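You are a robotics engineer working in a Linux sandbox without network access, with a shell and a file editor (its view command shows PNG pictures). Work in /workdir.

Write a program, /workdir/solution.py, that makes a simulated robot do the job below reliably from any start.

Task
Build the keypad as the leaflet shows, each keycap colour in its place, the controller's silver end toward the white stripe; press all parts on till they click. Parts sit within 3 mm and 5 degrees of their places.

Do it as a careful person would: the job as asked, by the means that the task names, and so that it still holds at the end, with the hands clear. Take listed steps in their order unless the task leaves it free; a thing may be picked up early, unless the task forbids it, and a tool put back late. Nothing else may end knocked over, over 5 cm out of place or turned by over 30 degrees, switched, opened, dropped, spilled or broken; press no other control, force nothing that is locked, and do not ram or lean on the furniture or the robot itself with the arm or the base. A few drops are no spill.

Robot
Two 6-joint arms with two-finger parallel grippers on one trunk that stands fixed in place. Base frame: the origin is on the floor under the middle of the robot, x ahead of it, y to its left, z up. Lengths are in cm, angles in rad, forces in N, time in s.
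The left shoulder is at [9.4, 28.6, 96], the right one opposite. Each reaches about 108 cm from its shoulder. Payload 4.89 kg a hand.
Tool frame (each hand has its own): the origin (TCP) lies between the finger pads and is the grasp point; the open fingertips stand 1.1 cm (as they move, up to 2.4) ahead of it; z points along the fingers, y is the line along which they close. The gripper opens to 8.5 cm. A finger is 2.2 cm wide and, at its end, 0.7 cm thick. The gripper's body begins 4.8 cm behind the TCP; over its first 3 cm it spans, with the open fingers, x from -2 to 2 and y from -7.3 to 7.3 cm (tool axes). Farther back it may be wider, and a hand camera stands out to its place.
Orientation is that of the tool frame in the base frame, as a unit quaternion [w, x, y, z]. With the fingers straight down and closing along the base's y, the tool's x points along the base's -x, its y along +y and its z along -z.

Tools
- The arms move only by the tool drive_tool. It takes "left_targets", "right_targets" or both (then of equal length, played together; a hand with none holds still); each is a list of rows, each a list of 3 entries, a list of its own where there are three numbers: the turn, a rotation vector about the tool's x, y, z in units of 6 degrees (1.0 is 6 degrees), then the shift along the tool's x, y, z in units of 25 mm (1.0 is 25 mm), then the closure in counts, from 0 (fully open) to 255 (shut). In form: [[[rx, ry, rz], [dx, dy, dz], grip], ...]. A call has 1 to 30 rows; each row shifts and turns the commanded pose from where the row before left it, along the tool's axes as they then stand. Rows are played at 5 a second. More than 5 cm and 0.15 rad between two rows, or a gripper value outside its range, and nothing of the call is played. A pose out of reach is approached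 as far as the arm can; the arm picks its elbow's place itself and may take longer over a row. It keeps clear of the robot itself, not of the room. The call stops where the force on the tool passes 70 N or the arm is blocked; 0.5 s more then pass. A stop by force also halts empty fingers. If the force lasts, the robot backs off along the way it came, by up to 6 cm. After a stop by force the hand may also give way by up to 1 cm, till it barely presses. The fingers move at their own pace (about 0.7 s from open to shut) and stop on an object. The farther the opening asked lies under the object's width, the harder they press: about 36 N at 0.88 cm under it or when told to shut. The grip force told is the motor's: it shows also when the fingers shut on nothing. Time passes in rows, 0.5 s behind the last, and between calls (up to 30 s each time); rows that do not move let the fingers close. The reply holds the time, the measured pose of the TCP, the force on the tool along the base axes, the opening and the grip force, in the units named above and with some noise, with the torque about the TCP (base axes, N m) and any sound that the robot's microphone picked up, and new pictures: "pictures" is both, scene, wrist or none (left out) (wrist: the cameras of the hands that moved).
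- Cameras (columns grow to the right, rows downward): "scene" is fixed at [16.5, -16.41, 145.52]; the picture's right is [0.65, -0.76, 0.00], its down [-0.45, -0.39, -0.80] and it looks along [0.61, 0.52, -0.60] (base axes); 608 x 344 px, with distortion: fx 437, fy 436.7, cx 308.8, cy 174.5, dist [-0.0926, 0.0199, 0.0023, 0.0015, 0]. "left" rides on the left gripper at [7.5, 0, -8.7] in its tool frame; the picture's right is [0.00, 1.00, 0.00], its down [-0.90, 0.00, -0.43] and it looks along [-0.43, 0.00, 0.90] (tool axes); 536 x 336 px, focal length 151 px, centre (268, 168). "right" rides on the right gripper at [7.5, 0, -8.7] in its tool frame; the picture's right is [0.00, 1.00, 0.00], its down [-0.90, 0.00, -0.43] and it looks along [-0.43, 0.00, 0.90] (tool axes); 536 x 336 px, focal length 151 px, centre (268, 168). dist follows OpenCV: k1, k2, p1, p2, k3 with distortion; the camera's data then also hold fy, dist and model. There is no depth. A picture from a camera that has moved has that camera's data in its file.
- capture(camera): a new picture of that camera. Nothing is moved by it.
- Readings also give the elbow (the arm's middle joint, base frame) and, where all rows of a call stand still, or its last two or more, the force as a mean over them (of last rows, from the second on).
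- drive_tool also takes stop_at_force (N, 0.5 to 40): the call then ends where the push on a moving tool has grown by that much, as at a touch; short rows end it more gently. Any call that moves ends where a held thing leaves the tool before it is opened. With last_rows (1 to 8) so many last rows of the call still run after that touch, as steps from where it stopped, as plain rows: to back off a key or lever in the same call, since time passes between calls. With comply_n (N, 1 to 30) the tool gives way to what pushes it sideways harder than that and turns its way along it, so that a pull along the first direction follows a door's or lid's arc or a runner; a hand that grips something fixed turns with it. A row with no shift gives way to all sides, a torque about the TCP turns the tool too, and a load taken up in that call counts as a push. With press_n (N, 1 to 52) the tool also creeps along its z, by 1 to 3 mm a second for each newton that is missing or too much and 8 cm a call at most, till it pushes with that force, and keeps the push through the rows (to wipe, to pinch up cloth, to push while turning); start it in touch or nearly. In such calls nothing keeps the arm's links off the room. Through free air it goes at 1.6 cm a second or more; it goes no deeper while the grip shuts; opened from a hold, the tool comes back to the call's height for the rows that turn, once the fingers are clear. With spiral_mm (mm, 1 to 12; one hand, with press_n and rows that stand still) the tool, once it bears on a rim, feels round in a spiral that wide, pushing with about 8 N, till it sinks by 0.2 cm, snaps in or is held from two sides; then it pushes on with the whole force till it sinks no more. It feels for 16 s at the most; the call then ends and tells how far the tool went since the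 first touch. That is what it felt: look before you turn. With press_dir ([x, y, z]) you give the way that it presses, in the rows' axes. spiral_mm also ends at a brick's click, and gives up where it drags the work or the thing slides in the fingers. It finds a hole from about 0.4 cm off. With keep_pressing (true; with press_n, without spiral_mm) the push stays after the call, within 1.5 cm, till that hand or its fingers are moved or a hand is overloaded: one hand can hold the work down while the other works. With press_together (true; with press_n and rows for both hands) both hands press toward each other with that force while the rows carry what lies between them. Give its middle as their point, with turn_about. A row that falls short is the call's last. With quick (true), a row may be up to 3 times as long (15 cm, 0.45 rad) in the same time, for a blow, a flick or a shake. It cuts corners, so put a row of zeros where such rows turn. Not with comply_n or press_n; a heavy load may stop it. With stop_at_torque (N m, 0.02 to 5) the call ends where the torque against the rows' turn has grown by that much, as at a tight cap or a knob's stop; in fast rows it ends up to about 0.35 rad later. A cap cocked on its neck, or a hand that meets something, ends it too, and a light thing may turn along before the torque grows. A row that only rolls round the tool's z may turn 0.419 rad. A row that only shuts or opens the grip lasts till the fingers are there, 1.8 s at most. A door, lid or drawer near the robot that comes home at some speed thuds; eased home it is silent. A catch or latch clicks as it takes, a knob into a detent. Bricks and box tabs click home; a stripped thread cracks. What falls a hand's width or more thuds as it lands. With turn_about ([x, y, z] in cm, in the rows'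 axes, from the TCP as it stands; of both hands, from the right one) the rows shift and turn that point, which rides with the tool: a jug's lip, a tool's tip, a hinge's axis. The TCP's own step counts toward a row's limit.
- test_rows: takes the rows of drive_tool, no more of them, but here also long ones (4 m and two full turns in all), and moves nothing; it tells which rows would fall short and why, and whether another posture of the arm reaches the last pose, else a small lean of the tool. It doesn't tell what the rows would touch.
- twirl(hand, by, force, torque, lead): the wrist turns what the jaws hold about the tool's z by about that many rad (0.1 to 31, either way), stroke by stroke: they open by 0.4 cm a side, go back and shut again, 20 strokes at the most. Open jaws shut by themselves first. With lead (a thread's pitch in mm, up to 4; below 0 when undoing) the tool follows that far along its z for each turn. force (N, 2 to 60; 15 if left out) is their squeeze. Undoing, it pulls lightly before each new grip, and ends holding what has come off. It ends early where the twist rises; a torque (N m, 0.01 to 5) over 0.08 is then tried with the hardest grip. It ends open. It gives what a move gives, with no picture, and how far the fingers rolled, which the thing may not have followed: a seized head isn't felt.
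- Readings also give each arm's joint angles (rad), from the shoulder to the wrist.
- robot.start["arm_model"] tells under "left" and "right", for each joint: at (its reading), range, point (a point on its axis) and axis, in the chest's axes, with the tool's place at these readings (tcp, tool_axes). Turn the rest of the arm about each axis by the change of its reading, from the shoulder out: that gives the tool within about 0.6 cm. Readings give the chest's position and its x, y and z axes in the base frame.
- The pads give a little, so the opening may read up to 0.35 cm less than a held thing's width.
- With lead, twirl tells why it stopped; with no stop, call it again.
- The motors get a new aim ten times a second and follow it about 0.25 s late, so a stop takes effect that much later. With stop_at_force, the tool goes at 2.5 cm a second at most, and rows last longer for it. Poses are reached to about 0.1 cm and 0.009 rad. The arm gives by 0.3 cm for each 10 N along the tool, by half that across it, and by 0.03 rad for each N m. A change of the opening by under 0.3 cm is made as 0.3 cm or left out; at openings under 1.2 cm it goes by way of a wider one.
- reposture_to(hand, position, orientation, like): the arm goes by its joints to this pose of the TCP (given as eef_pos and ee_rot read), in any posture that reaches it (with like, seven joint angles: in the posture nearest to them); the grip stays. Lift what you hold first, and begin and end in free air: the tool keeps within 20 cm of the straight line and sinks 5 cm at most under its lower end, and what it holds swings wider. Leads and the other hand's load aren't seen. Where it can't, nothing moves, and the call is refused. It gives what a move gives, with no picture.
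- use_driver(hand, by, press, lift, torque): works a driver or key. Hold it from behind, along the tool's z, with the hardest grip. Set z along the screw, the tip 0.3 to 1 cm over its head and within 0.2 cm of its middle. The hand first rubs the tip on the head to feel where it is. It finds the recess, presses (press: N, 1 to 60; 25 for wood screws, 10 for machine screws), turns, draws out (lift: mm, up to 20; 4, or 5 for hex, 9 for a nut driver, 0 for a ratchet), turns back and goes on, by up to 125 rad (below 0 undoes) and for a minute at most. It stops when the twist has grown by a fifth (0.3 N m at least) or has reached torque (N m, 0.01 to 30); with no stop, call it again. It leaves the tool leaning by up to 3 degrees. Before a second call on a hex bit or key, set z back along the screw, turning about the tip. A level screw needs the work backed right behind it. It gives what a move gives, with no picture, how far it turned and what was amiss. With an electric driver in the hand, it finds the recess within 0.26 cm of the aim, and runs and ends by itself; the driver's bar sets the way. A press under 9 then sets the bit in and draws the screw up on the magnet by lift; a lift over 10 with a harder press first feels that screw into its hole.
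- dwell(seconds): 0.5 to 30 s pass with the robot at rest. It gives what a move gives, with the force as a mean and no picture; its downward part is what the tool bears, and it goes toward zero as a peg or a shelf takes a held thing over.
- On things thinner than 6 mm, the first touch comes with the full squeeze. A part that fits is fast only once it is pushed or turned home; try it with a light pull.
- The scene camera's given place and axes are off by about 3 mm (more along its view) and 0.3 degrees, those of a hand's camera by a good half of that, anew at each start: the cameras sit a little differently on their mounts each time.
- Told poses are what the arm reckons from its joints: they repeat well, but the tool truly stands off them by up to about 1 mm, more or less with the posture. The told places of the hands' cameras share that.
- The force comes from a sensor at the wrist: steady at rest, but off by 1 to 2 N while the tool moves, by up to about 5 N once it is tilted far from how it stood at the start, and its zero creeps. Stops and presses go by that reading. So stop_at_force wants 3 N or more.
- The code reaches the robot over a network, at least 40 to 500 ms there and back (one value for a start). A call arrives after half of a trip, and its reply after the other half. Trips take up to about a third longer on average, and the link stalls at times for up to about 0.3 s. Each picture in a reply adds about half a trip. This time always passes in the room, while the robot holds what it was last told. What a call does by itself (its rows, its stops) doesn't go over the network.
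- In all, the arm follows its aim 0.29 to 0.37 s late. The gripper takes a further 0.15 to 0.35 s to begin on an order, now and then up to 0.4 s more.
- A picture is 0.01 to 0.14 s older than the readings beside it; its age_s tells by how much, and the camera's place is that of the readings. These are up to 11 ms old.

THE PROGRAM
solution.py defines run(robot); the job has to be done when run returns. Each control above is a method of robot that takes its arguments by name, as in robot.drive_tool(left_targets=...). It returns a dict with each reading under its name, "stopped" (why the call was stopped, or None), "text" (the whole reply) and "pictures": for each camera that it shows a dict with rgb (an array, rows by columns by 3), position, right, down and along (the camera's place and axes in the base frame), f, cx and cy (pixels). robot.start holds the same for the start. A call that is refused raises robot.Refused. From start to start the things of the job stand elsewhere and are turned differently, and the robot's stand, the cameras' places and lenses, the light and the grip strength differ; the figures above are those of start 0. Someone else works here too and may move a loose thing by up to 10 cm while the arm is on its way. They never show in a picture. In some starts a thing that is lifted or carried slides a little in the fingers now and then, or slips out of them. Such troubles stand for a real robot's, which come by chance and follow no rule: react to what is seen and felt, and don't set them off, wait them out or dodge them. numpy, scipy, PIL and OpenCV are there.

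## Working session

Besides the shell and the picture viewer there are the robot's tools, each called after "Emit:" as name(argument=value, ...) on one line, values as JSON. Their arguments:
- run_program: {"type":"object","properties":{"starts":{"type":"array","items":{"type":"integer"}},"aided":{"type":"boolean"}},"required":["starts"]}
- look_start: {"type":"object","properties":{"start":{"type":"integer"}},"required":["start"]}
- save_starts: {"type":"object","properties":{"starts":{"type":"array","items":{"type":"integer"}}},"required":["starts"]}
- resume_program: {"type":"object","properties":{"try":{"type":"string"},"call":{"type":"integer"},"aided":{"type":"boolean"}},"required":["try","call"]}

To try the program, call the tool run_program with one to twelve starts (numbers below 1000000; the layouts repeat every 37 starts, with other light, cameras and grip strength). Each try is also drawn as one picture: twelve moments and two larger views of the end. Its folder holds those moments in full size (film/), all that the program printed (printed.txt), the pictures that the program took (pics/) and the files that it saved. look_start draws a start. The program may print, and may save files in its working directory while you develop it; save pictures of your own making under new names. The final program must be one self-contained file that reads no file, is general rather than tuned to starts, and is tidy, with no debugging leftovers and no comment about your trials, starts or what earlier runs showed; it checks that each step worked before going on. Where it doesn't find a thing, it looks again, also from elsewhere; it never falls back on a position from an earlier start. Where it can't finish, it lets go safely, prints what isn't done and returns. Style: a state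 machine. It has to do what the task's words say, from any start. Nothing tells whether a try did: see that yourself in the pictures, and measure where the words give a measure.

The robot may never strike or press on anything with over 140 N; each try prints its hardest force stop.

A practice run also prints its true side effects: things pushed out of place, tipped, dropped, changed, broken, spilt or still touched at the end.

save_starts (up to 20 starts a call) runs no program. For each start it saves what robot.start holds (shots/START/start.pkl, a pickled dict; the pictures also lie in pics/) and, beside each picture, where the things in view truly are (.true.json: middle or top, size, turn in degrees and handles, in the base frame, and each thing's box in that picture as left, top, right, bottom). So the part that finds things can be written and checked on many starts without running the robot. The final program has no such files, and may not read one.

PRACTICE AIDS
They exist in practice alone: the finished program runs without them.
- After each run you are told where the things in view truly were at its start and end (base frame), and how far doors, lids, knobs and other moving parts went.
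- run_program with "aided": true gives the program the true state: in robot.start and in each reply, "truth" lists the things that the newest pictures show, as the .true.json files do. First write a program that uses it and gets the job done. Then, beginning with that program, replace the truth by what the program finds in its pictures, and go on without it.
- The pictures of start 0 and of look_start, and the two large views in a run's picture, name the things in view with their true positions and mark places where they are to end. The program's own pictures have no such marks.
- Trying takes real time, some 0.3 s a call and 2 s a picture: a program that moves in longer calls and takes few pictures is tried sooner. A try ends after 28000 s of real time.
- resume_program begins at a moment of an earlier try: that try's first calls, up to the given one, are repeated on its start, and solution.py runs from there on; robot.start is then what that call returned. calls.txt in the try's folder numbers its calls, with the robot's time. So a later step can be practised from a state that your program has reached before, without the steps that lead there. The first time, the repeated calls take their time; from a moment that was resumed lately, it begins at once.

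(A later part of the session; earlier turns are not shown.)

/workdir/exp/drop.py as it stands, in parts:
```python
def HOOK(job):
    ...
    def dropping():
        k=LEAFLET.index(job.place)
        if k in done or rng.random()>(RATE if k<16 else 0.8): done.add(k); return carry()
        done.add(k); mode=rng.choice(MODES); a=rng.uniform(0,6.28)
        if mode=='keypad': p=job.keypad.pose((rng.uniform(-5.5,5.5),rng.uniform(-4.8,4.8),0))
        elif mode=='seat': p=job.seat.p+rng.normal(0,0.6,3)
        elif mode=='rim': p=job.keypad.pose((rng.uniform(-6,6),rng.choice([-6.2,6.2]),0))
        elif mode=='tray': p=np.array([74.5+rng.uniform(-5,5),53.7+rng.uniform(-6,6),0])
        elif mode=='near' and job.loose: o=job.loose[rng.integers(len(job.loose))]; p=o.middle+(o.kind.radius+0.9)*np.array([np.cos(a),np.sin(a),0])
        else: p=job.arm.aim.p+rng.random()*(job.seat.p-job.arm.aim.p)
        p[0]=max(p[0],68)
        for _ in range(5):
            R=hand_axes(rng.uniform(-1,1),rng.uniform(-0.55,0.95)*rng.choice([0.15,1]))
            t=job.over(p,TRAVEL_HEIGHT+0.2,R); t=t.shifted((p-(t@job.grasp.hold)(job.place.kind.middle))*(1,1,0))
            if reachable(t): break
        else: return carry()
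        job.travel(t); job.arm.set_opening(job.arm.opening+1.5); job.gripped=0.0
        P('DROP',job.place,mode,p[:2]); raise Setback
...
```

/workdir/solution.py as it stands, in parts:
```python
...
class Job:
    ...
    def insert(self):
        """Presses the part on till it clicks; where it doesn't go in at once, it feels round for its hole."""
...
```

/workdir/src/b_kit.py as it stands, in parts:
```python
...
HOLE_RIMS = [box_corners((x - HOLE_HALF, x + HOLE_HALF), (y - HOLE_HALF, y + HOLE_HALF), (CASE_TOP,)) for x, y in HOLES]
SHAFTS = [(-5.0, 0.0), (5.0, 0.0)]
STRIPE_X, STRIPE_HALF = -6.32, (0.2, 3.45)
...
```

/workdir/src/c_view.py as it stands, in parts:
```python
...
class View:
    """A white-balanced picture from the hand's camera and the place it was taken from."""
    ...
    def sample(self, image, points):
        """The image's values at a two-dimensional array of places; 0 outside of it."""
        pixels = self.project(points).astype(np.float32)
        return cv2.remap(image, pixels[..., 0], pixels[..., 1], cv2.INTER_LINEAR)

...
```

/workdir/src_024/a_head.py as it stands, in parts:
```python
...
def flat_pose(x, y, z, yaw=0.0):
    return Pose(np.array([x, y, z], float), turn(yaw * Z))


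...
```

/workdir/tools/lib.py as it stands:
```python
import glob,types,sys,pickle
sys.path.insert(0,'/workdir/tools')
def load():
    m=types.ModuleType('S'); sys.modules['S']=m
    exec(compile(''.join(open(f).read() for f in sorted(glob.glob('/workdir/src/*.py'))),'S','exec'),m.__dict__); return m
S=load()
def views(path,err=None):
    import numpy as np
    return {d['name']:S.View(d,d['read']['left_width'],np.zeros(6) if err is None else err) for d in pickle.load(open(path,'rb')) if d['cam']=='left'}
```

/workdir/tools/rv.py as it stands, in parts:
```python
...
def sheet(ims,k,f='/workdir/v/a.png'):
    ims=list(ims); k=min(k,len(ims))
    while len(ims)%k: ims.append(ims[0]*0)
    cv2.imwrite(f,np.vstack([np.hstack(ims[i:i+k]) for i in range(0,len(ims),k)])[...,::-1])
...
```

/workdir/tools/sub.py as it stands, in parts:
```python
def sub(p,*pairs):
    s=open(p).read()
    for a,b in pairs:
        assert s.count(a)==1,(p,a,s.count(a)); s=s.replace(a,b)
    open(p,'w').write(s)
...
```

Emit:
run_program(starts=[1036,1037,1038,1039,1040,1041,1042,1046,1056,1057,1058,1072], aided=false)

```text
start 1036: the program ran to its end; ended at 636 s after 361 calls; force stops 0; side effects: none; picture: runs/024_start1036/film.png
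truly, at the start (base frame, cm): keypad case middle [79.5, 36.2, 75.7], turned -90.0 degrees; controller board middle [77.4, 20.4, 74.6], turned 158.0 degrees; keypad screen middle [89.4, 31.6, 75.0], turned 60.0 degrees; key switch middle [86.6, 64.3, 74.9], turned 115.0 degrees; red keycap middle [76.6, 15.5, 74.6], turned -104.0 degrees; key switch middle [67.9, 60.3, 74.9], turned 37.0 degrees; orange keycap middle [70.6, 41.2, 74.6], turned -26.0 degrees; key switch middle [83.0, 54.7, 74.9], turned -157.0 degrees; yellow keycap middle [69.4, 22.1, 74.6], turned 139.0 degrees; key switch middle [89.2, 41.8, 74.9], turned 96.0 degrees; green keycap middle [64.6, 47.4, 74.6], turned -3.0 degrees; key switch middle [83.6, 59.2, 74.9], turned 4.0 degrees; white keycap middle [86.6, 17.3, 74.6], turned 176.0 degrees; key switch middle [83.8, 48.0, 74.9], turned -54.0 degrees; pink keycap middle [69.2, 36.8, 74.6], turned 26.0 degrees; key switch middle [71.1, 27.7, 74.9], turned 162.0 degrees
truly, at the end (base frame, cm): keypad case middle [79.4, 36.0, 75.7], turned -90.0 degrees; keypad screen middle [79.4, 36.0, 77.0], turned 91.0 degrees; red keycap middle [83.2, 39.3, 77.3], turned -180.0 degrees; orange keycap middle [83.2, 37.1, 77.3], turned -89.0 degrees; yellow keycap middle [83.2, 34.9, 77.3], turned 90.0 degrees; key switch middle [75.6, 32.7, 76.1], turned 180.0 degrees; green keycap middle [83.2, 32.7, 77.3], turned -90.0 degrees; white keycap middle [75.6, 39.3, 77.3], turned 91.0 degrees; key switch middle [83.2, 32.7, 76.1], turned 0.0 degrees; pink keycap middle [75.6, 37.1, 77.3], turned 1.0 degrees; purple keycap middle [75.6, 34.9, 77.3], turned 90.0 degrees; blue keycap middle [75.6, 32.7, 77.3], turned -180.0 degrees; brass knob middle [79.4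, 40.9, 77.1], turned -146.0 degrees; brass knob middle [79.5, 31.1, 77.1], turned -58.0 degrees; switch holder middle [74.5, 53.7, 74.7], turned -90.0 degrees; teal kit box left front ear middle [67.4, -34.7, 74.1], turned to -0.0 degrees (shut 90.0, open 0.0)
truly, parts that move: teal kit box left front ear turns from 90 (shut) to 0 (open) degrees: -0 at the start, -0 to -0 on the way, -0 at the end
The keypad is built.

start 1037: the program ran to its end; ended at 632 s after 348 calls; force stops 0; side effects: none; picture: runs/024_start1037/film.png
truly, at the start (base frame, cm): keypad case middle [72.1, 34.3, 75.7], turned -5.0 degrees; controller board middle [84.5, 25.7, 74.6], turned -119.0 degrees; keypad screen middle [88.2, 68.1, 75.0], turned -146.0 degrees; key switch middle [66.9, 66.5, 74.9], turned 81.0 degrees; red keycap middle [67.7, 13.0, 74.6], turned -167.0 degrees; key switch middle [73.1, 64.6, 74.9], turned 153.0 degrees; orange keycap middle [63.0, 43.0, 74.6], turned 65.0 degrees; key switch middle [88.4, 50.9, 74.9], turned 60.0 degrees; yellow keycap middle [85.4, 39.7, 74.6], turned 70.0 degrees; key switch middle [90.1, 43.4, 74.9], turned -3.0 degrees; green keycap middle [95.8, 38.6, 74.6], turned -174.0 degrees; key switch middle [84.5, 49.5, 74.9], turned -105.0 degrees; white keycap middle [89.6, 35.2, 74.6], turned 162.0 degrees; key switch middle [70.6, 22.6, 74.9], turned -179.0 degrees; pink keycap middle [64.1, 8.0, 74.6], turned -134.0 degrees; key switch middle [81.8, 62.8, 74.9], turned 127.0 degrees
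truly, at the end (base frame, cm): keypad case middle [72.1, 34.4, 75.7], turned -5.0 degrees; keypad screen middle [72.1, 34.4, 77.0], turned 176.0 degrees; red keycap middle [69.2, 38.5, 77.3], turned 176.0 degrees; orange keycap middle [71.4, 38.3, 77.3], turned 85.0 degrees; yellow keycap middle [73.5, 38.1, 77.3], turned 86.0 degrees; green keycap middle [75.7, 37.9, 77.3], turned 175.0 degrees; white keycap middle [68.5, 30.9, 77.3], turned 176.0 degrees; pink keycap middle [70.7, 30.7, 77.3], turned -94.0 degrees; purple keycap middle [72.9, 30.5, 77.3], turned 85.0 degrees; blue keycap middle [75.1, 30.4, 77.3], turned -4.0 degrees; brass knob middle [77.0, 34.0, 77.1], turned 18.0 degrees; brass knob middle [67.3, 34.8, 77.1], turned 18.0 degrees; switch holder middle [74.5, 53.7, 74.7], turned -90.0 degrees; teal kit box left front ear middle [67.4, -34.7, 74.1], turned to -0.0 degrees (shut 90.0, open 0.0); teal kit box left side middle [67.4, -23.9, 74.1], turned to 0.0 degrees (shut 90.0, open 0.0); teal kit box front wall middle [79.5, -35.0, 74.1], turned to -0.0 degrees (shut 90.0, open 0.0)
truly, parts that move: teal kit box left front ear turns from 90 (shut) to 0 (open) degrees: -0 at the start, -0 to -0 on the way, -0 at the end; teal kit box left side turns from 90 (shut) to 0 (open) degrees: 0 at the start, 0 to 0 on the way, 0 at the end; teal kit box front wall turns from 90 (shut) to 0 (open) degrees: -0 at the start, -0 to -0 on the way, -0 at the end
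The keypad is built.

start 1038: the program ran to its end; ended at 718 s after 360 calls; force stops 0; side effects: none; picture: runs/024_start1038/film.png
truly, at the start (base frame, cm): keypad case middle [78.9, 36.0, 75.7], turned -89.0 degrees; controller board middle [90.7, 57.2, 74.6], turned 157.0 degrees; keypad screen middle [84.5, 67.1, 75.0], turned 122.0 degrees; key switch middle [85.2, 55.0, 74.9], turned 103.0 degrees; red keycap middle [95.9, 26.1, 74.6], turned 165.0 degrees; key switch middle [83.5, 48.6, 74.9], turned 107.0 degrees; orange keycap middle [64.4, 6.0, 74.6], turned 19.0 degrees; key switch middle [89.1, 47.8, 74.9], turned -17.0 degrees; yellow keycap middle [93.2, 44.4, 74.6], turned -75.0 degrees; key switch middle [67.2, 44.6, 74.9], turned -158.0 degrees; green keycap middle [80.1, 15.9, 74.6], turned 119.0 degrees; key switch middle [79.2, 22.8, 74.9], turned -75.0 degrees; white keycap middle [88.9, 14.1, 74.6], turned -64.0 degrees; key switch middle [94.5, 37.9, 74.9], turned 75.0 degrees; pink keycap middle [88.3, 27.9, 74.6], turned 67.0 degrees; key switch middle [65.0, 31.5, 74.9], turned -52.0 degrees
truly, at the end (base frame, cm): keypad case middle [78.8, 36.2, 75.7], turned -88.0 degrees; keypad screen middle [78.8, 36.2, 77.0], turned 91.0 degrees; red keycap middle [82.5, 39.6, 77.3], turned 2.0 degrees; key switch middle [82.7, 33.0, 76.1], turned -178.0 degrees; orange keycap middle [82.6, 37.4, 77.3], turned 91.0 degrees; yellow keycap middle [82.6, 35.2, 77.3], turned 2.0 degrees; green keycap middle [82.7, 33.0, 77.3], turned -178.0 degrees; white keycap middle [74.9, 39.4, 77.3], turned 2.0 degrees; pink keycap middle [75.0, 37.2, 77.3], turned 2.0 degrees; purple keycap middle [75.0, 35.0, 77.3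], turned 92.0 degrees; key switch middle [75.1, 32.8, 76.1], turned -89.0 degrees; blue keycap middle [75.1, 32.8, 77.3], turned 92.0 degrees; brass knob middle [78.6, 41.1, 77.1], turned 26.0 degrees; brass knob middle [78.9, 31.3, 77.1], turned 158.0 degrees; switch holder middle [74.5, 53.7, 74.7], turned -90.0 degrees; teal kit box left front ear middle [67.4, -34.7, 74.1], turned to -0.0 degrees (shut 90.0, open 0.0)
truly, parts that move: teal kit box left front ear turns from 90 (shut) to 0 (open) degrees: -0 at the start, -0 to -0 on the way, -0 at the end
The keypad is built.

start 1039: the program ran to its end; ended at 667 s after 354 calls; force stops 0; side effects: none; picture: runs/024_start1039/film.png
truly, at the start (base frame, cm): keypad case middle [79.2, 35.2, 75.7], turned -87.0 degrees; controller board middle [89.6, 49.9, 74.6], turned 85.0 degrees; keypad screen middle [94.6, 33.7, 75.0], turned 149.0 degrees; key switch middle [94.9, 47.6, 74.9], turned 10.0 degrees; red keycap middle [88.8, 23.5, 74.6], turned 121.0 degrees; key switch middle [71.0, 37.3, 74.9], turned -3.0 degrees; orange keycap middle [67.5, 32.4, 74.6], turned 119.0 degrees; key switch middle [83.0, 45.2, 74.9], turned 8.0 degrees; yellow keycap middle [79.2, 23.4, 74.6], turned 36.0 degrees; key switch middle [94.7, 43.0, 74.9], turned -76.0 degrees; green keycap middle [64.4, 19.5, 74.6], turned 14.0 degrees; key switch middle [84.0, 24.3, 74.9], turned -23.0 degrees; white keycap middle [65.0, 51.9, 74.6], turned 144.0 degrees; key switch middle [76.5, 65.3, 74.9], turned 65.0 degrees; pink keycap middle [73.0, 17.6, 74.6], turned 41.0 degrees; key switch middle [63.6, 43.9, 74.9], turned 67.0 degrees
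truly, at the end (base frame, cm): keypad case middle [79.2, 34.5, 75.7], turned -86.0 degrees; keypad screen middle [79.2, 34.5, 77.0], turned 93.0 degrees; red keycap middle [82.7, 38.1, 77.3], turned -177.0 degrees; orange keycap middle [82.9, 35.9, 77.3], turned -176.0 degrees; yellow keycap middle [83.0, 33.7, 77.3], turned 94.0 degrees; green keycap middle [83.2, 31.5, 77.3], turned 94.0 degrees; white keycap middle [75.2, 37.6, 77.3], turned 94.0 degrees; pink keycap middle [75.3, 35.4, 77.3], turned 94.0 degrees; purple keycap middle [75.4, 33.2, 77.3], turned 94.0 degrees; blue keycap middle [75.6, 31.0, 77.3], turned -177.0 degrees; brass knob middle [79.5, 29.6, 77.1], turned -38.0 degrees; brass knob middle [78.8, 39.4, 77.1], turned 138.0 degrees; switch holder middle [74.5, 53.7, 74.7], turned -90.0 degrees; teal kit box left front ear middle [67.4, -34.7, 74.1], turned to -0.0 degrees (shut 90.0, open 0.0); teal kit box left side middle [67.4, -23.9, 74.1], turned to 0.0 degrees (shut 90.0, open 0.0); teal kit box left back ear middle [67.4, -13.2, 74.1], turned to 0.0 degrees (shut 90.0, open 0.0)
truly, parts that move: teal kit box left front ear turns from 90 (shut) to 0 (open) degrees: -0 at the start, -0 to -0 on the way, -0 at the end; teal kit box left side turns from 90 (shut) to 0 (open) degrees: 0 at the start, 0 to 0 on the way, 0 at the end; teal kit box left back ear turns from 90 (shut) to 0 (open) degrees: 0 at the start, 0 to 0 on the way, 0 at the end
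The keypad is built.

start 1040: the program ran to its end; ended at 826 s after 425 calls; force stops 0; side effects: none; picture: runs/024_start1040/film.png
truly, at the start (base frame, cm): keypad case middle [86.3, 36.0, 75.7], turned 177.0 degrees; controller board middle [94.7, 22.9, 74.6], turned 90.0 degrees; keypad screen middle [86.6, 64.9, 75.0], turned -23.0 degrees; key switch middle [72.1, 63.5, 74.8], turned 122.0 degrees; red keycap middle [75.7, 33.6, 74.6], turned 153.0 degrees; key switch middle [62.8, 65.0, 74.9], turned 81.0 degrees; orange keycap middle [84.4, 25.8, 74.6], turned 178.0 degrees; key switch middle [81.1, 50.1, 74.9], turned 158.0 degrees; yellow keycap middle [89.0, 25.8, 74.6], turned -14.0 degrees; key switch middle [73.2, 29.3, 74.9], turned 112.0 degrees; green keycap middle [71.1, 14.3, 74.6], turned 48.0 degrees; key switch middle [69.1, 42.5, 74.9], turned -152.0 degrees; white keycap middle [76.1, 16.1, 74.6], turned 51.0 degrees; key switch middle [83.0, 56.6, 74.9], turned -13.0 degrees; pink keycap middle [89.3, 12.5, 74.6], turned -125.0 degrees; key switch middle [63.5, 51.1, 74.9], turned 115.0 degrees
truly, at the end (base frame, cm): keypad case middle [86.3, 35.9, 75.7], turned 176.0 degrees; keypad screen middle [86.3, 35.9, 77.0], turned -4.0 degrees; key switch middle [82.8, 32.4, 76.1], turned -93.0 degrees; red keycap middle [89.4, 32.0, 77.3], turned 177.0 degrees; key switch middle [83.2, 39.9, 76.1], turned 86.0 degrees; orange keycap middle [87.2, 32.1, 77.3], turned 177.0 degrees; yellow keycap middle [85.0, 32.2, 77.3], turned -3.0 degrees; green keycap middle [82.8, 32.4, 77.3], turned 87.0 degrees; white keycap middle [89.8, 39.5, 77.3], turned 87.0 degrees; pink keycap middle [87.6, 39.7, 77.3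], turned -93.0 degrees; purple keycap middle [85.4, 39.8, 77.3], turned -93.0 degrees; blue keycap middle [83.2, 39.9, 77.3], turned 87.0 degrees; brass knob middle [91.2, 35.6, 77.1], turned 157.0 degrees; brass knob middle [81.4, 36.2, 77.1], turned 56.0 degrees; switch holder middle [72.3, 53.8, 74.7], turned -83.0 degrees; teal kit box left front ear middle [67.4, -34.7, 74.1], turned to -0.0 degrees (shut 90.0, open 0.0)
truly, parts that move: teal kit box left front ear turns from 90 (shut) to 0 (open) degrees: -0 at the start, -0 to -0 on the way, -0 at the end
The keypad is built.

start 1041: the program ran to its end; ended at 767 s after 366 calls; force stops 0; side effects: none; picture: runs/024_start1041/film.png
truly, at the start (base frame, cm): keypad case middle [80.7, 31.2, 75.7], turned 100.0 degrees; controller board middle [86.4, 54.5, 74.6], turned -167.0 degrees; keypad screen middle [66.0, 33.8, 75.0], turned 119.0 degrees; key switch middle [90.2, 42.0, 74.9], turned -83.0 degrees; red keycap middle [79.8, 17.9, 74.6], turned -14.0 degrees; key switch middle [85.9, 61.5, 74.9], turned 146.0 degrees; orange keycap middle [75.0, 43.1, 74.6], turned -13.0 degrees; key switch middle [64.1, 54.2, 74.9], turned -1.0 degrees; yellow keycap middle [66.1, 41.5, 74.6], turned 175.0 degrees; key switch middle [69.0, 67.7, 74.9], turned 128.0 degrees; green keycap middle [89.6, 29.0, 74.6], turned 1.0 degrees; key switch middle [71.1, 36.8, 74.9], turned -157.0 degrees; white keycap middle [88.6, 18.3, 74.6], turned -163.0 degrees; key switch middle [89.7, 50.0, 74.9], turned 146.0 degrees; pink keycap middle [98.4, 25.4, 74.6], turned 2.0 degrees; key switch middle [63.3, 63.6, 74.9], turned 87.0 degrees
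truly, at the end (base frame, cm): keypad case middle [80.9, 31.2, 75.7], turned 100.0 degrees; keypad screen middle [80.9, 31.2, 77.0], turned 100.0 degrees; red keycap middle [77.7, 27.3, 77.3], turned -80.0 degrees; orange keycap middle [77.3, 29.4, 77.3], turned -80.0 degrees; key switch middle [76.6, 33.8, 76.1], turned -80.0 degrees; yellow keycap middle [77.0, 31.6, 77.3], turned 100.0 degrees; green keycap middle [76.6, 33.8, 77.3], turned -79.0 degrees; white keycap middle [85.2, 28.6, 77.3], turned 100.0 degrees; pink keycap middle [84.8, 30.8, 77.3], turned 10.0 degrees; key switch middle [84.1, 35.1, 76.1], turned 10.0 degrees; purple keycap middle [84.4, 32.9, 77.3], turned 100.0 degrees; blue keycap middle [84.1, 35.1, 77.3], turned -80.0 degrees; brass knob middle [80.0, 36.0, 77.1], turned 168.0 degrees; brass knob middle [81.7, 26.4, 77.1], turned -57.0 degrees; switch holder middle [74.5, 53.8, 74.7], turned -90.0 degrees; teal kit box left front ear middle [67.4, -34.7, 74.1], turned to -0.0 degrees (shut 90.0, open 0.0)
truly, parts that move: teal kit box left front ear turns from 90 (shut) to 0 (open) degrees: -0 at the start, -0 to -0 on the way, -0 at the end
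The keypad is built.

start 1042: the program ran to its end; ended at 981 s after 445 calls; force stops 0; side effects: none; picture: runs/024_start1042/film.png
truly, at the start (base frame, cm): keypad case middle [79.7, 31.3, 75.7], turned -87.0 degrees; controller board middle [88.9, 29.0, 74.6], turned -108.0 degrees; keypad screen middle [91.8, 58.1, 75.0], turned -134.0 degrees; key switch middle [89.4, 48.4, 74.9], turned 125.0 degrees; red keycap middle [87.2, 16.3, 74.6], turned 57.0 degrees; key switch middle [66.3, 36.8, 74.9], turned 76.0 degrees; orange keycap middle [78.3, 18.3, 74.6], turned -123.0 degrees; key switch middle [61.0, 59.0, 74.9], turned 169.0 degrees; yellow keycap middle [71.2, 39.5, 74.6], turned -34.0 degrees; key switch middle [68.4, 54.7, 74.9], turned 79.0 degrees; green keycap middle [89.0, 24.0, 74.6], turned 42.0 degrees; key switch middle [92.5, 33.5, 74.9], turned -101.0 degrees; white keycap middle [93.7, 38.5, 74.6], turned 23.0 degrees; key switch middle [71.4, 46.4, 74.8], turned -114.0 degrees; pink keycap middle [94.2, 50.9, 74.6], turned 0.0 degrees; key switch middle [91.7, 18.0, 74.9], turned 107.0 degrees
truly, at the end (base frame, cm): keypad case middle [74.0, 29.9, 75.7], turned -87.0 degrees; keypad screen middle [74.0, 29.9, 77.0], turned -86.0 degrees; red keycap middle [77.6, 33.4, 77.3], turned 3.0 degrees; orange keycap middle [77.7, 31.2, 77.3], turned -177.0 degrees; yellow keycap middle [77.8, 29.0, 77.3], turned 3.0 degrees; green keycap middle [77.9, 26.8, 77.3], turned 93.0 degrees; white keycap middle [70.0, 32.9, 77.3], turned 93.0 degrees; pink keycap middle [70.1, 30.7, 77.3], turned -87.0 degrees; purple keycap middle [70.2, 28.5, 77.3], turned -176.0 degrees; blue keycap middle [70.4, 26.3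, 77.3], turned 3.0 degrees; brass knob middle [73.7, 34.7, 77.1], turned 83.0 degrees; brass knob middle [74.2, 25.0, 77.1], turned -107.0 degrees; switch holder middle [76.8, 49.1, 74.7], turned -91.0 degrees; teal kit box left front ear middle [67.4, -34.7, 74.1], turned to -0.0 degrees (shut 90.0, open 0.0); teal kit box left side middle [67.4, -23.9, 74.1], turned to 0.0 degrees (shut 90.0, open 0.0); teal kit box left back ear middle [67.4, -13.2, 74.1], turned to 0.0 degrees (shut 90.0, open 0.0)
truly, parts that move: teal kit box left front ear turns from 90 (shut) to 0 (open) degrees: -0 at the start, -0 to -0 on the way, -0 at the end; teal kit box left side turns from 90 (shut) to 0 (open) degrees: 0 at the start, 0 to 0 on the way, 0 at the end; teal kit box left back ear turns from 90 (shut) to 0 (open) degrees: 0 at the start, 0 to 0 on the way, 0 at the end
The keypad is built.

start 1046: the program ran to its end; ended at 874 s after 437 calls; force stops 0; side effects: none; picture: runs/024_start1046/film.png
truly, at the start (base frame, cm): keypad case middle [84.2, 37.3, 75.7], turned -75.0 degrees; controller board middle [101.4, 57.0, 74.6], turned 142.0 degrees; keypad screen middle [92.0, 25.1, 75.0], turned -21.0 degrees; key switch middle [69.3, 56.5, 74.9], turned -44.0 degrees; red keycap middle [97.2, 33.5, 74.6], turned 33.0 degrees; key switch middle [74.2, 39.2, 74.9], turned -51.0 degrees; orange keycap middle [76.4, 17.3, 74.6], turned 70.0 degrees; key switch middle [69.8, 29.1, 74.9], turned 150.0 degrees; yellow keycap middle [91.0, 20.1, 74.6], turned 180.0 degrees; key switch middle [93.9, 60.5, 74.9], turned 179.0 degrees; green keycap middle [77.6, 26.0, 74.6], turned -50.0 degrees; key switch middle [77.1, 65.4, 74.9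], turned 121.0 degrees; white keycap middle [69.0, 11.1, 74.6], turned 161.0 degrees; key switch middle [98.0, 51.2, 74.9], turned 90.0 degrees; pink keycap middle [69.3, 15.3, 74.6], turned 158.0 degrees; key switch middle [89.0, 60.4, 74.9], turned 52.0 degrees
truly, at the end (base frame, cm): keypad case middle [84.2, 37.3, 75.7], turned -75.0 degrees; keypad screen middle [84.2, 37.3, 77.0], turned -75.0 degrees; red keycap middle [87.0, 41.5, 77.3], turned 15.0 degrees; orange keycap middle [87.6, 39.4, 77.3], turned 14.0 degrees; yellow keycap middle [88.2, 37.3, 77.3], turned 105.0 degrees; green keycap middle [88.7, 35.1, 77.3], turned 15.0 degrees; white keycap middle [79.7, 39.5, 77.3], turned -165.0 degrees; pink keycap middle [80.3, 37.4, 77.3], turned 105.0 degrees; purple keycap middle [80.8, 35.3, 77.3], turned 105.0 degrees; blue keycap middle [81.4, 33.2, 77.3], turned 15.0 degrees; brass knob middle [85.5, 32.6, 77.1], turned 92.0 degrees; brass knob middle [83.0, 42.1, 77.1], turned -51.0 degrees; switch holder middle [79.5, 53.7, 74.7], turned -90.0 degrees; teal kit box left front ear middle [72.4, -34.7, 74.1], turned to -0.0 degrees (shut 90.0, open 0.0); teal kit box left side middle [72.4, -23.9, 74.1], turned to 0.0 degrees (shut 90.0, open 0.0); teal kit box left back ear middle [72.4, -13.2, 74.1], turned to 0.0 degrees (shut 90.0, open 0.0)
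truly, parts that move: teal kit box left front ear turns from 90 (shut) to 0 (open) degrees: -0 at the start, -0 to -0 on the way, -0 at the end; teal kit box left side turns from 90 (shut) to 0 (open) degrees: 0 at the start, 0 to 0 on the way, 0 at the end; teal kit box left back ear turns from 90 (shut) to 0 (open) degrees: 0 at the start, 0 to 0 on the way, 0 at the end
The keypad is built.

start 1056: the program ran to its end; ended at 611 s after 344 calls; force stops 0; side effects: none; picture: runs/024_start1056/film.png
truly, at the start (base frame, cm): keypad case middle [77.7, 33.6, 75.7], turned -8.0 degrees; controller board middle [84.5, 69.8, 74.6], turned 32.0 degrees; keypad screen middle [83.6, 63.0, 75.0], turned 84.0 degrees; key switch middle [90.9, 49.2, 74.9], turned 35.0 degrees; red keycap middle [84.9, 51.0, 74.6], turned -7.0 degrees; key switch middle [88.8, 61.8, 74.9], turned 176.0 degrees; orange keycap middle [91.0, 28.6, 74.6], turned -48.0 degrees; key switch middle [83.5, 23.9, 74.9], turned -141.0 degrees; yellow keycap middle [75.3, 23.7, 74.6], turned -164.0 degrees; key switch middle [66.4, 45.5, 74.9], turned 123.0 degrees; green keycap middle [91.7, 12.5, 74.6], turned -14.0 degrees; key switch middle [67.4, 53.9, 74.9], turned -164.0 degrees; white keycap middle [70.1, 16.6, 74.6], turned 170.0 degrees; key switch middle [83.1, 55.4, 74.9], turned -125.0 degrees; pink keycap middle [69.5, 24.1, 74.6], turned 125.0 degrees; key switch middle [90.1, 55.9, 74.9], turned 151.0 degrees
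truly, at the end (base frame, cm): keypad case middle [77.7, 33.5, 75.7], turned -8.0 degrees; keypad screen middle [77.7, 33.5, 77.0], turned 172.0 degrees; red keycap middle [75.0, 37.7, 77.3], turned -8.0 degrees; orange keycap middle [77.1, 37.4, 77.3], turned -98.0 degrees; yellow keycap middle [79.3, 37.2, 77.3], turned 172.0 degrees; green keycap middle [81.5, 36.9, 77.3], turned -7.0 degrees; white keycap middle [73.9, 30.2, 77.3], turned 173.0 degrees; pink keycap middle [76.1, 29.9, 77.3], turned 83.0 degrees; purple keycap middle [78.3, 29.6, 77.3], turned 172.0 degrees; blue keycap middle [80.5, 29.3, 77.3], turned 172.0 degrees; brass knob middle [82.6, 32.9, 77.1], turned 15.0 degrees; brass knob middle [72.9, 34.2, 77.1], turned 60.0 degrees; switch holder middle [74.5, 53.8, 74.7], turned -90.0 degrees; teal kit box left front ear middle [67.4, -34.7, 74.1], turned to -0.0 degrees (shut 90.0, open 0.0); teal kit box left side middle [67.4, -23.9, 74.1], turned to 0.0 degrees (shut 90.0, open 0.0); teal kit box left back ear middle [67.4, -13.2, 74.1], turned to 0.0 degrees (shut 90.0, open 0.0)
truly, parts that move: teal kit box left front ear turns from 90 (shut) to 0 (open) degrees: -0 at the start, -0 to -0 on the way, -0 at the end; teal kit box left side turns from 90 (shut) to 0 (open) degrees: 0 at the start, 0 to 0 on the way, 0 at the end; teal kit box left back ear turns from 90 (shut) to 0 (open) degrees: 0 at the start, 0 to 0 on the way, 0 at the end
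The keypad is built.

start 1057: the program ran to its end; ended at 646 s after 353 calls; force stops 0; side effects: none; picture: runs/024_start1057/film.png
truly, at the start (base frame, cm): keypad case middle [80.2, 35.3, 75.7], turned -84.0 degrees; controller board middle [80.3, 20.0, 74.6], turned -119.0 degrees; keypad screen middle [68.4, 34.1, 75.0], turned 167.0 degrees; key switch middle [70.1, 67.6, 74.9], turned -101.0 degrees; red keycap middle [89.5, 38.0, 74.6], turned 173.0 degrees; key switch middle [69.6, 44.0, 74.9], turned -166.0 degrees; orange keycap middle [77.3, 14.6, 74.6], turned -73.0 degrees; key switch middle [62.7, 30.9, 74.9], turned 108.0 degrees; yellow keycap middle [69.0, 21.5, 74.6], turned -62.0 degrees; key switch middle [83.6, 67.7, 74.9], turned 28.0 degrees; green keycap middle [70.3, 12.9, 74.6], turned 1.0 degrees; key switch middle [95.6, 42.7, 74.9], turned 72.0 degrees; white keycap middle [63.5, 49.5, 74.6], turned -80.0 degrees; key switch middle [79.4, 69.6, 74.9], turned -46.0 degrees; pink keycap middle [64.3, 11.6, 74.6], turned 140.0 degrees; key switch middle [91.4, 16.4, 74.9], turned -114.0 degrees
truly, at the end (base frame, cm): keypad case middle [80.3, 35.1, 75.7], turned -84.0 degrees; keypad screen middle [80.3, 35.1, 77.0], turned 96.0 degrees; red keycap middle [83.7, 38.8, 77.3], turned 96.0 degrees; orange keycap middle [83.9, 36.6, 77.3], turned 6.0 degrees; yellow keycap middle [84.2, 34.4, 77.3], turned 6.0 degrees; green keycap middle [84.4, 32.2, 77.3], turned -84.0 degrees; white keycap middle [76.2, 38.0, 77.3], turned -174.0 degrees; pink keycap middle [76.4, 35.8, 77.3], turned 96.0 degrees; purple keycap middle [76.6, 33.6, 77.3], turned -84.0 degrees; blue keycap middle [76.8, 31.4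, 77.3], turned -175.0 degrees; brass knob middle [80.8, 30.3, 77.1], turned -62.0 degrees; brass knob middle [79.8, 40.0, 77.1], turned -43.0 degrees; switch holder middle [74.5, 53.8, 74.7], turned -90.0 degrees; teal kit box left front ear middle [67.4, -34.7, 74.1], turned to -0.0 degrees (shut 90.0, open 0.0); teal kit box left side middle [67.4, -23.9, 74.1], turned to 0.0 degrees (shut 90.0, open 0.0); teal kit box left back ear middle [67.4, -13.2, 74.1], turned to 0.0 degrees (shut 90.0, open 0.0)
truly, parts that move: teal kit box left front ear turns from 90 (shut) to 0 (open) degrees: -0 at the start, -0 to -0 on the way, -0 at the end; teal kit box left side turns from 90 (shut) to 0 (open) degrees: 0 at the start, 0 to 0 on the way, 0 at the end; teal kit box left back ear turns from 90 (shut) to 0 (open) degrees: 0 at the start, 0 to 0 on the way, 0 at the end
The keypad is built.

start 1058: the program ran to its end; ended at 643 s after 379 calls; force stops 0; side effects: none; picture: runs/024_start1058/film.png
truly, at the start (base frame, cm): keypad case middle [79.5, 36.2, 75.7], turned -90.0 degrees; controller board middle [92.1, 25.0, 74.6], turned 100.0 degrees; keypad screen middle [90.6, 46.1, 75.0], turned 179.0 degrees; key switch middle [67.4, 59.4, 74.9], turned -114.0 degrees; red keycap middle [95.4, 17.6, 74.6], turned -131.0 degrees; key switch middle [101.0, 49.9, 74.9], turned -124.0 degrees; orange keycap middle [86.2, 15.5, 74.6], turned -45.0 degrees; key switch middle [68.5, 29.5, 74.9], turned -18.0 degrees; yellow keycap middle [66.7, 35.1, 74.6], turned 44.0 degrees; key switch middle [71.0, 33.7, 74.9], turned -86.0 degrees; green keycap middle [87.1, 24.8, 74.6], turned 179.0 degrees; key switch middle [66.9, 23.6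, 74.9], turned 129.0 degrees; white keycap middle [65.7, 41.6, 74.6], turned -147.0 degrees; key switch middle [62.2, 49.5, 74.9], turned -78.0 degrees; pink keycap middle [82.3, 47.1, 74.6], turned 107.0 degrees; key switch middle [67.7, 45.9, 74.9], turned 178.0 degrees
truly, at the end (base frame, cm): keypad case middle [79.6, 36.1, 75.7], turned -90.0 degrees; keypad screen middle [79.6, 36.1, 77.0], turned 90.0 degrees; red keycap middle [83.4, 39.4, 77.3], turned -90.0 degrees; orange keycap middle [83.4, 37.2, 77.3], turned 0.0 degrees; yellow keycap middle [83.4, 35.0, 77.3], turned 90.0 degrees; key switch middle [83.4, 32.8, 76.1], turned 0.0 degrees; green keycap middle [83.4, 32.8, 77.3], turned 90.0 degrees; white keycap middle [75.8, 39.4, 77.3], turned -90.0 degrees; key switch middle [75.8, 32.8, 76.1], turned 0.0 degrees; pink keycap middle [75.8, 37.2, 77.3], turned -179.0 degrees; purple keycap middle [75.8, 35.0, 77.3], turned -180.0 degrees; blue keycap middle [75.8, 32.8, 77.3], turned -90.0 degrees; brass knob middle [79.6, 31.2, 77.1], turned 158.0 degrees; brass knob middle [79.6, 41.0, 77.1], turned -108.0 degrees; switch holder middle [74.5, 53.7, 74.7], turned -90.0 degrees; teal kit box left front ear middle [67.4, -34.7, 74.1], turned to -0.0 degrees (shut 90.0, open 0.0)
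truly, parts that move: teal kit box left front ear turns from 90 (shut) to 0 (open) degrees: -0 at the start, -0 to -0 on the way, -0 at the end
The keypad is built.

start 1072: the program ran to its end; ended at 719 s after 373 calls; force stops 0; side effects: none; picture: runs/024_start1072/film.png
truly, at the start (base frame, cm): keypad case middle [75.7, 34.4, 75.7], turned 151.0 degrees; controller board middle [63.6, 49.4, 74.6], turned 33.0 degrees; keypad screen middle [67.8, 64.1, 75.0], turned -36.0 degrees; key switch middle [63.0, 59.0, 74.9], turned -1.0 degrees; red keycap middle [89.8, 31.1, 74.6], turned -106.0 degrees; key switch middle [67.7, 18.9, 74.9], turned 152.0 degrees; orange keycap middle [68.4, 11.9, 74.6], turned -89.0 degrees; key switch middle [72.2, 16.3, 74.9], turned -76.0 degrees; yellow keycap middle [63.3, 5.8, 74.6], turned 37.0 degrees; key switch middle [63.6, 25.1, 74.9], turned -49.0 degrees; green keycap middle [91.9, 47.1, 74.6], turned 77.0 degrees; key switch middle [87.4, 50.7, 74.9], turned -79.0 degrees; white keycap middle [94.0, 36.4, 74.6], turned -129.0 degrees; key switch middle [74.5, 57.9, 75.5], turned 81.0 degrees; pink keycap middle [85.2, 46.6, 74.6], turned 135.0 degrees; key switch middle [74.9, 71.2, 74.9], turned 33.0 degrees
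truly, at the end (base frame, cm): keypad case middle [75.7, 34.4, 75.7], turned 151.0 degrees; keypad screen middle [75.7, 34.4, 77.0], turned -30.0 degrees; key switch middle [74.7, 39.3, 76.1], turned -30.0 degrees; red keycap middle [76.8, 29.4, 77.3], turned -119.0 degrees; orange keycap middle [74.8, 30.5, 77.3], turned -119.0 degrees; yellow keycap middle [72.9, 31.6, 77.3], turned -30.0 degrees; green keycap middle [71.0, 32.7, 77.3], turned 61.0 degrees; white keycap middle [80.5, 36.1, 77.3], turned -120.0 degrees; pink keycap middle [78.6, 37.1, 77.3], turned 61.0 degrees; purple keycap middle [76.7, 38.2, 77.3], turned -29.0 degrees; key switch middle [71.0, 32.7, 76.1], turned 151.0 degrees; blue keycap middle [74.7, 39.3, 77.3], turned 61.0 degrees; brass knob middle [71.5, 36.8, 77.1], turned 44.0 degrees; brass knob middle [80.0, 32.0, 77.1], turned 141.0 degrees; switch holder middle [75.9, 52.5, 74.7], turned -99.0 degrees; teal kit box left front ear middle [67.4, -34.7, 74.1], turned to -0.0 degrees (shut 90.0, open 0.0)
truly, parts that move: teal kit box left front ear turns from 90 (shut) to 0 (open) degrees: -0 at the start, -0 to -0 on the way, -0 at the end
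The keypad is built.
```

```bash
cd /workdir; ls runs/024_start1042 runs/024_start1042/pics | head -14; tail -5 runs/024_start1042/calls.txt | cut -c1-200; ls runs/024_start1042/pics/*.png | wc -l; cat runs/024_start1042/pics/$(ls runs/024_start1042/pics | tail -2 | head -1) | head -c 600
```

```text
runs/024_start1042:
calls.txt
film
film.png
pics
printed.txt
solution.py

runs/024_start1042/pics:
000_left.json
000_left.png
000_right.json
000_right.png
000_scene.json
441 970.4 s drive_tool
442 973.0 s drive_tool
443 975.9 s drive_tool
444 977.5 s drive_tool
445 980.9 s drive_tool
107
{"position": [73.84, 32.38, 89.61], "right": [0.9982, 0.0597, 0.0021], "down": [0.0531, -0.9027, 0.427], "along": [0.0275, -0.4261, -0.9042], "f": 151.1, "cx": 268.0, "cy": 168.0, "age_s": 0.086}
```

View /workdir/runs/024_start1042/film.png

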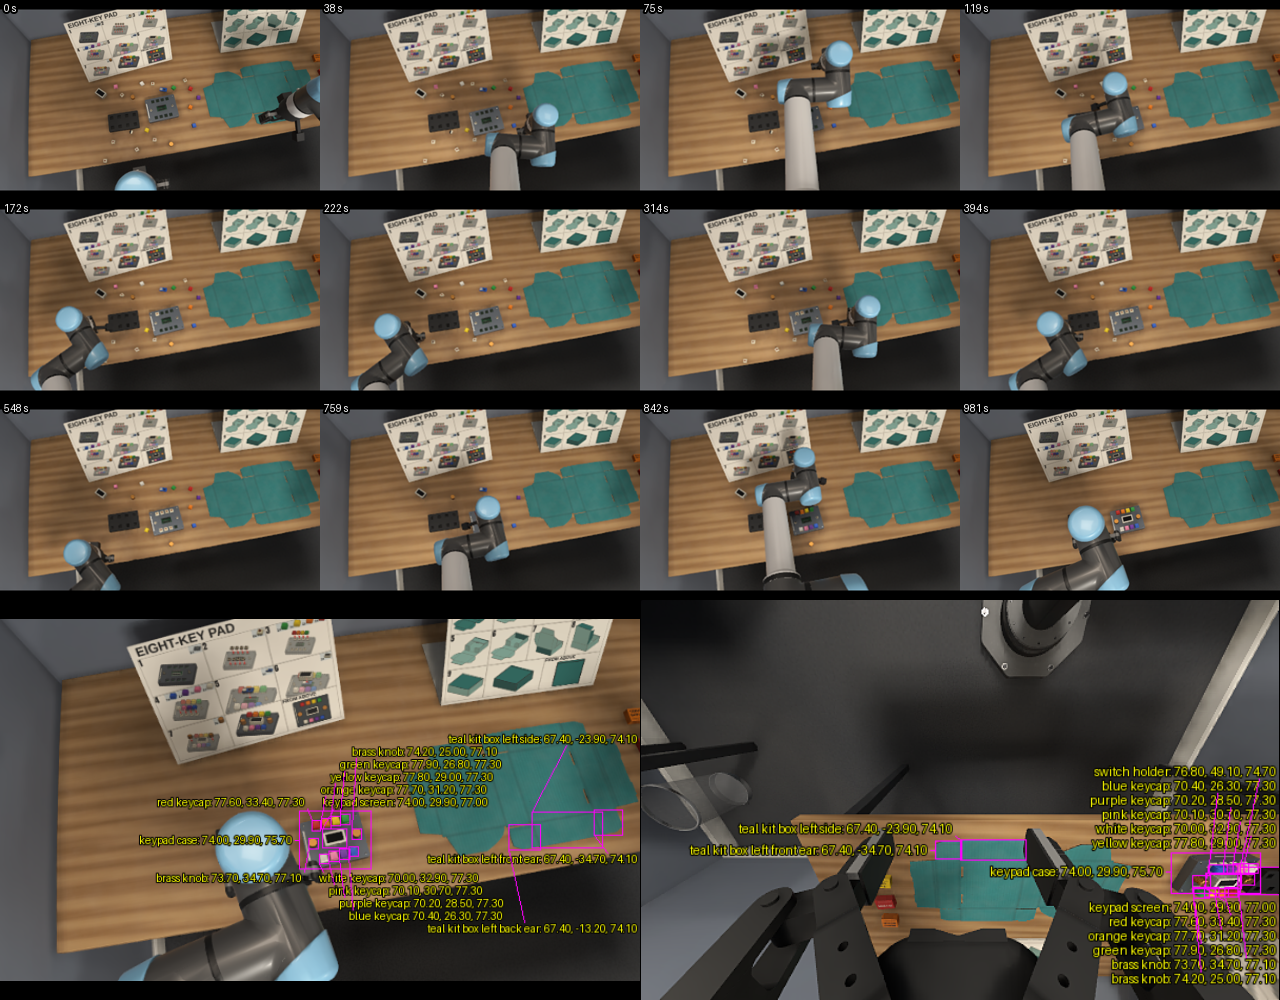

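```bash
cd /workdir/tools && export OMP_NUM_THREADS=1 OPENBLAS_NUM_THREADS=1; cat > ver.py <<'E'
"""ver.py run start:x,y,yaw ... : top view of the case (true end pose; its -x, the stripe, on the left) when the controller shows best"""
from rv import *
ims=[]
for a in sys.argv[2:]:
    s,p=a.split(':'); x,y,yaw=map(float,p.split(',')); case=S.flat_pose(x,y,74,np.radians(yaw)); best=None
    fs=sorted(glob.glob(f'/workdir/runs/{sys.argv[1]}_start{s}/pics/*_left.png'),key=lambda f:int(f.split('/')[-1].split('_')[0]))[-26:]
    xs,ys=np.meshgrid(np.arange(-8,8,.05),-np.arange(-6,6,.05)); g=case(np.stack([xs,ys,0*xs+3.0],-1))
    for f in fs:
        j=json.load(open(f[:-3]+'json')); j['rgb']=raw=np.ascontiguousarray(cv2.imread(f)[...,::-1]); v=S.View(j,3,np.zeros(6)); im=v.sample(raw,g)
        c=im[100:140,125:195].astype(float); d=np.linalg.norm(v.camera.p-case.p); score=((c[...,2]>1.5*c[...,0]+15).mean())/d**2*(im.max(2)>0).mean()**4
        if best is None or score>best[0]: best=(score,im)
    im=np.ascontiguousarray(best[1]); cv2.putText(im,s,(4,16),0,.55,(255,255,0),1); ims.append(im)
sheet(ims,4)
E
python ver.py 024 1036:79.4,36,-90 1037:72.1,34.4,-5 1038:78.8,36.2,-88 1039:79.2,34.5,-86 1040:86.3,35.9,176 1041:80.9,31.2,100 1042:74,29.9,-87 1046:84.2,37.3,-75 1056:77.7,33.5,-8 1057:80.3,35.1,-84 1058:79.6,36.1,-90 1072:75.7,34.4,151
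```

```text
(no output)
```

View /workdir/v/a.png

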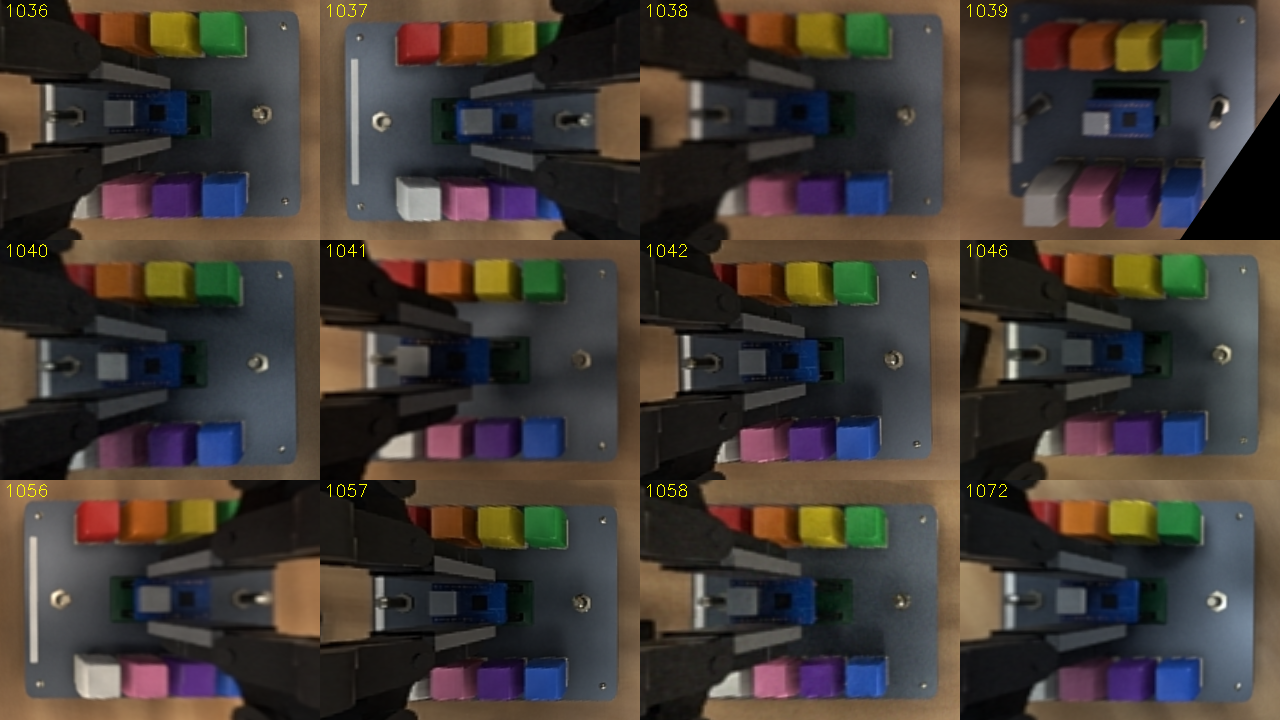

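```bash
cd /workdir && cp solution.py final_024.py && python - <<'E'
import sys; sys.path.insert(0,'/workdir/tools')
from sub import *
sub('/workdir/src/b_kit.py',('SHAFTS = [(-5.0, 0.0), (5.0, 0.0)]','SHAFTS = [(-4.9, 0.0), (4.9, 0.0)]'))
sub('/workdir/exp/drop.py',("        elif mode=='tray':","        elif mode=='far': p=np.array([rng.uniform(93,97),rng.uniform(24,60),0])\n        elif mode=='tray':"))
E
python tools/mk.py exp/dev.py exp/drop.py SEED=2 RATE=0.25 "MODES=['keypad','seat','rim','tray','near','far','path']"
```

```text
(no output)
```

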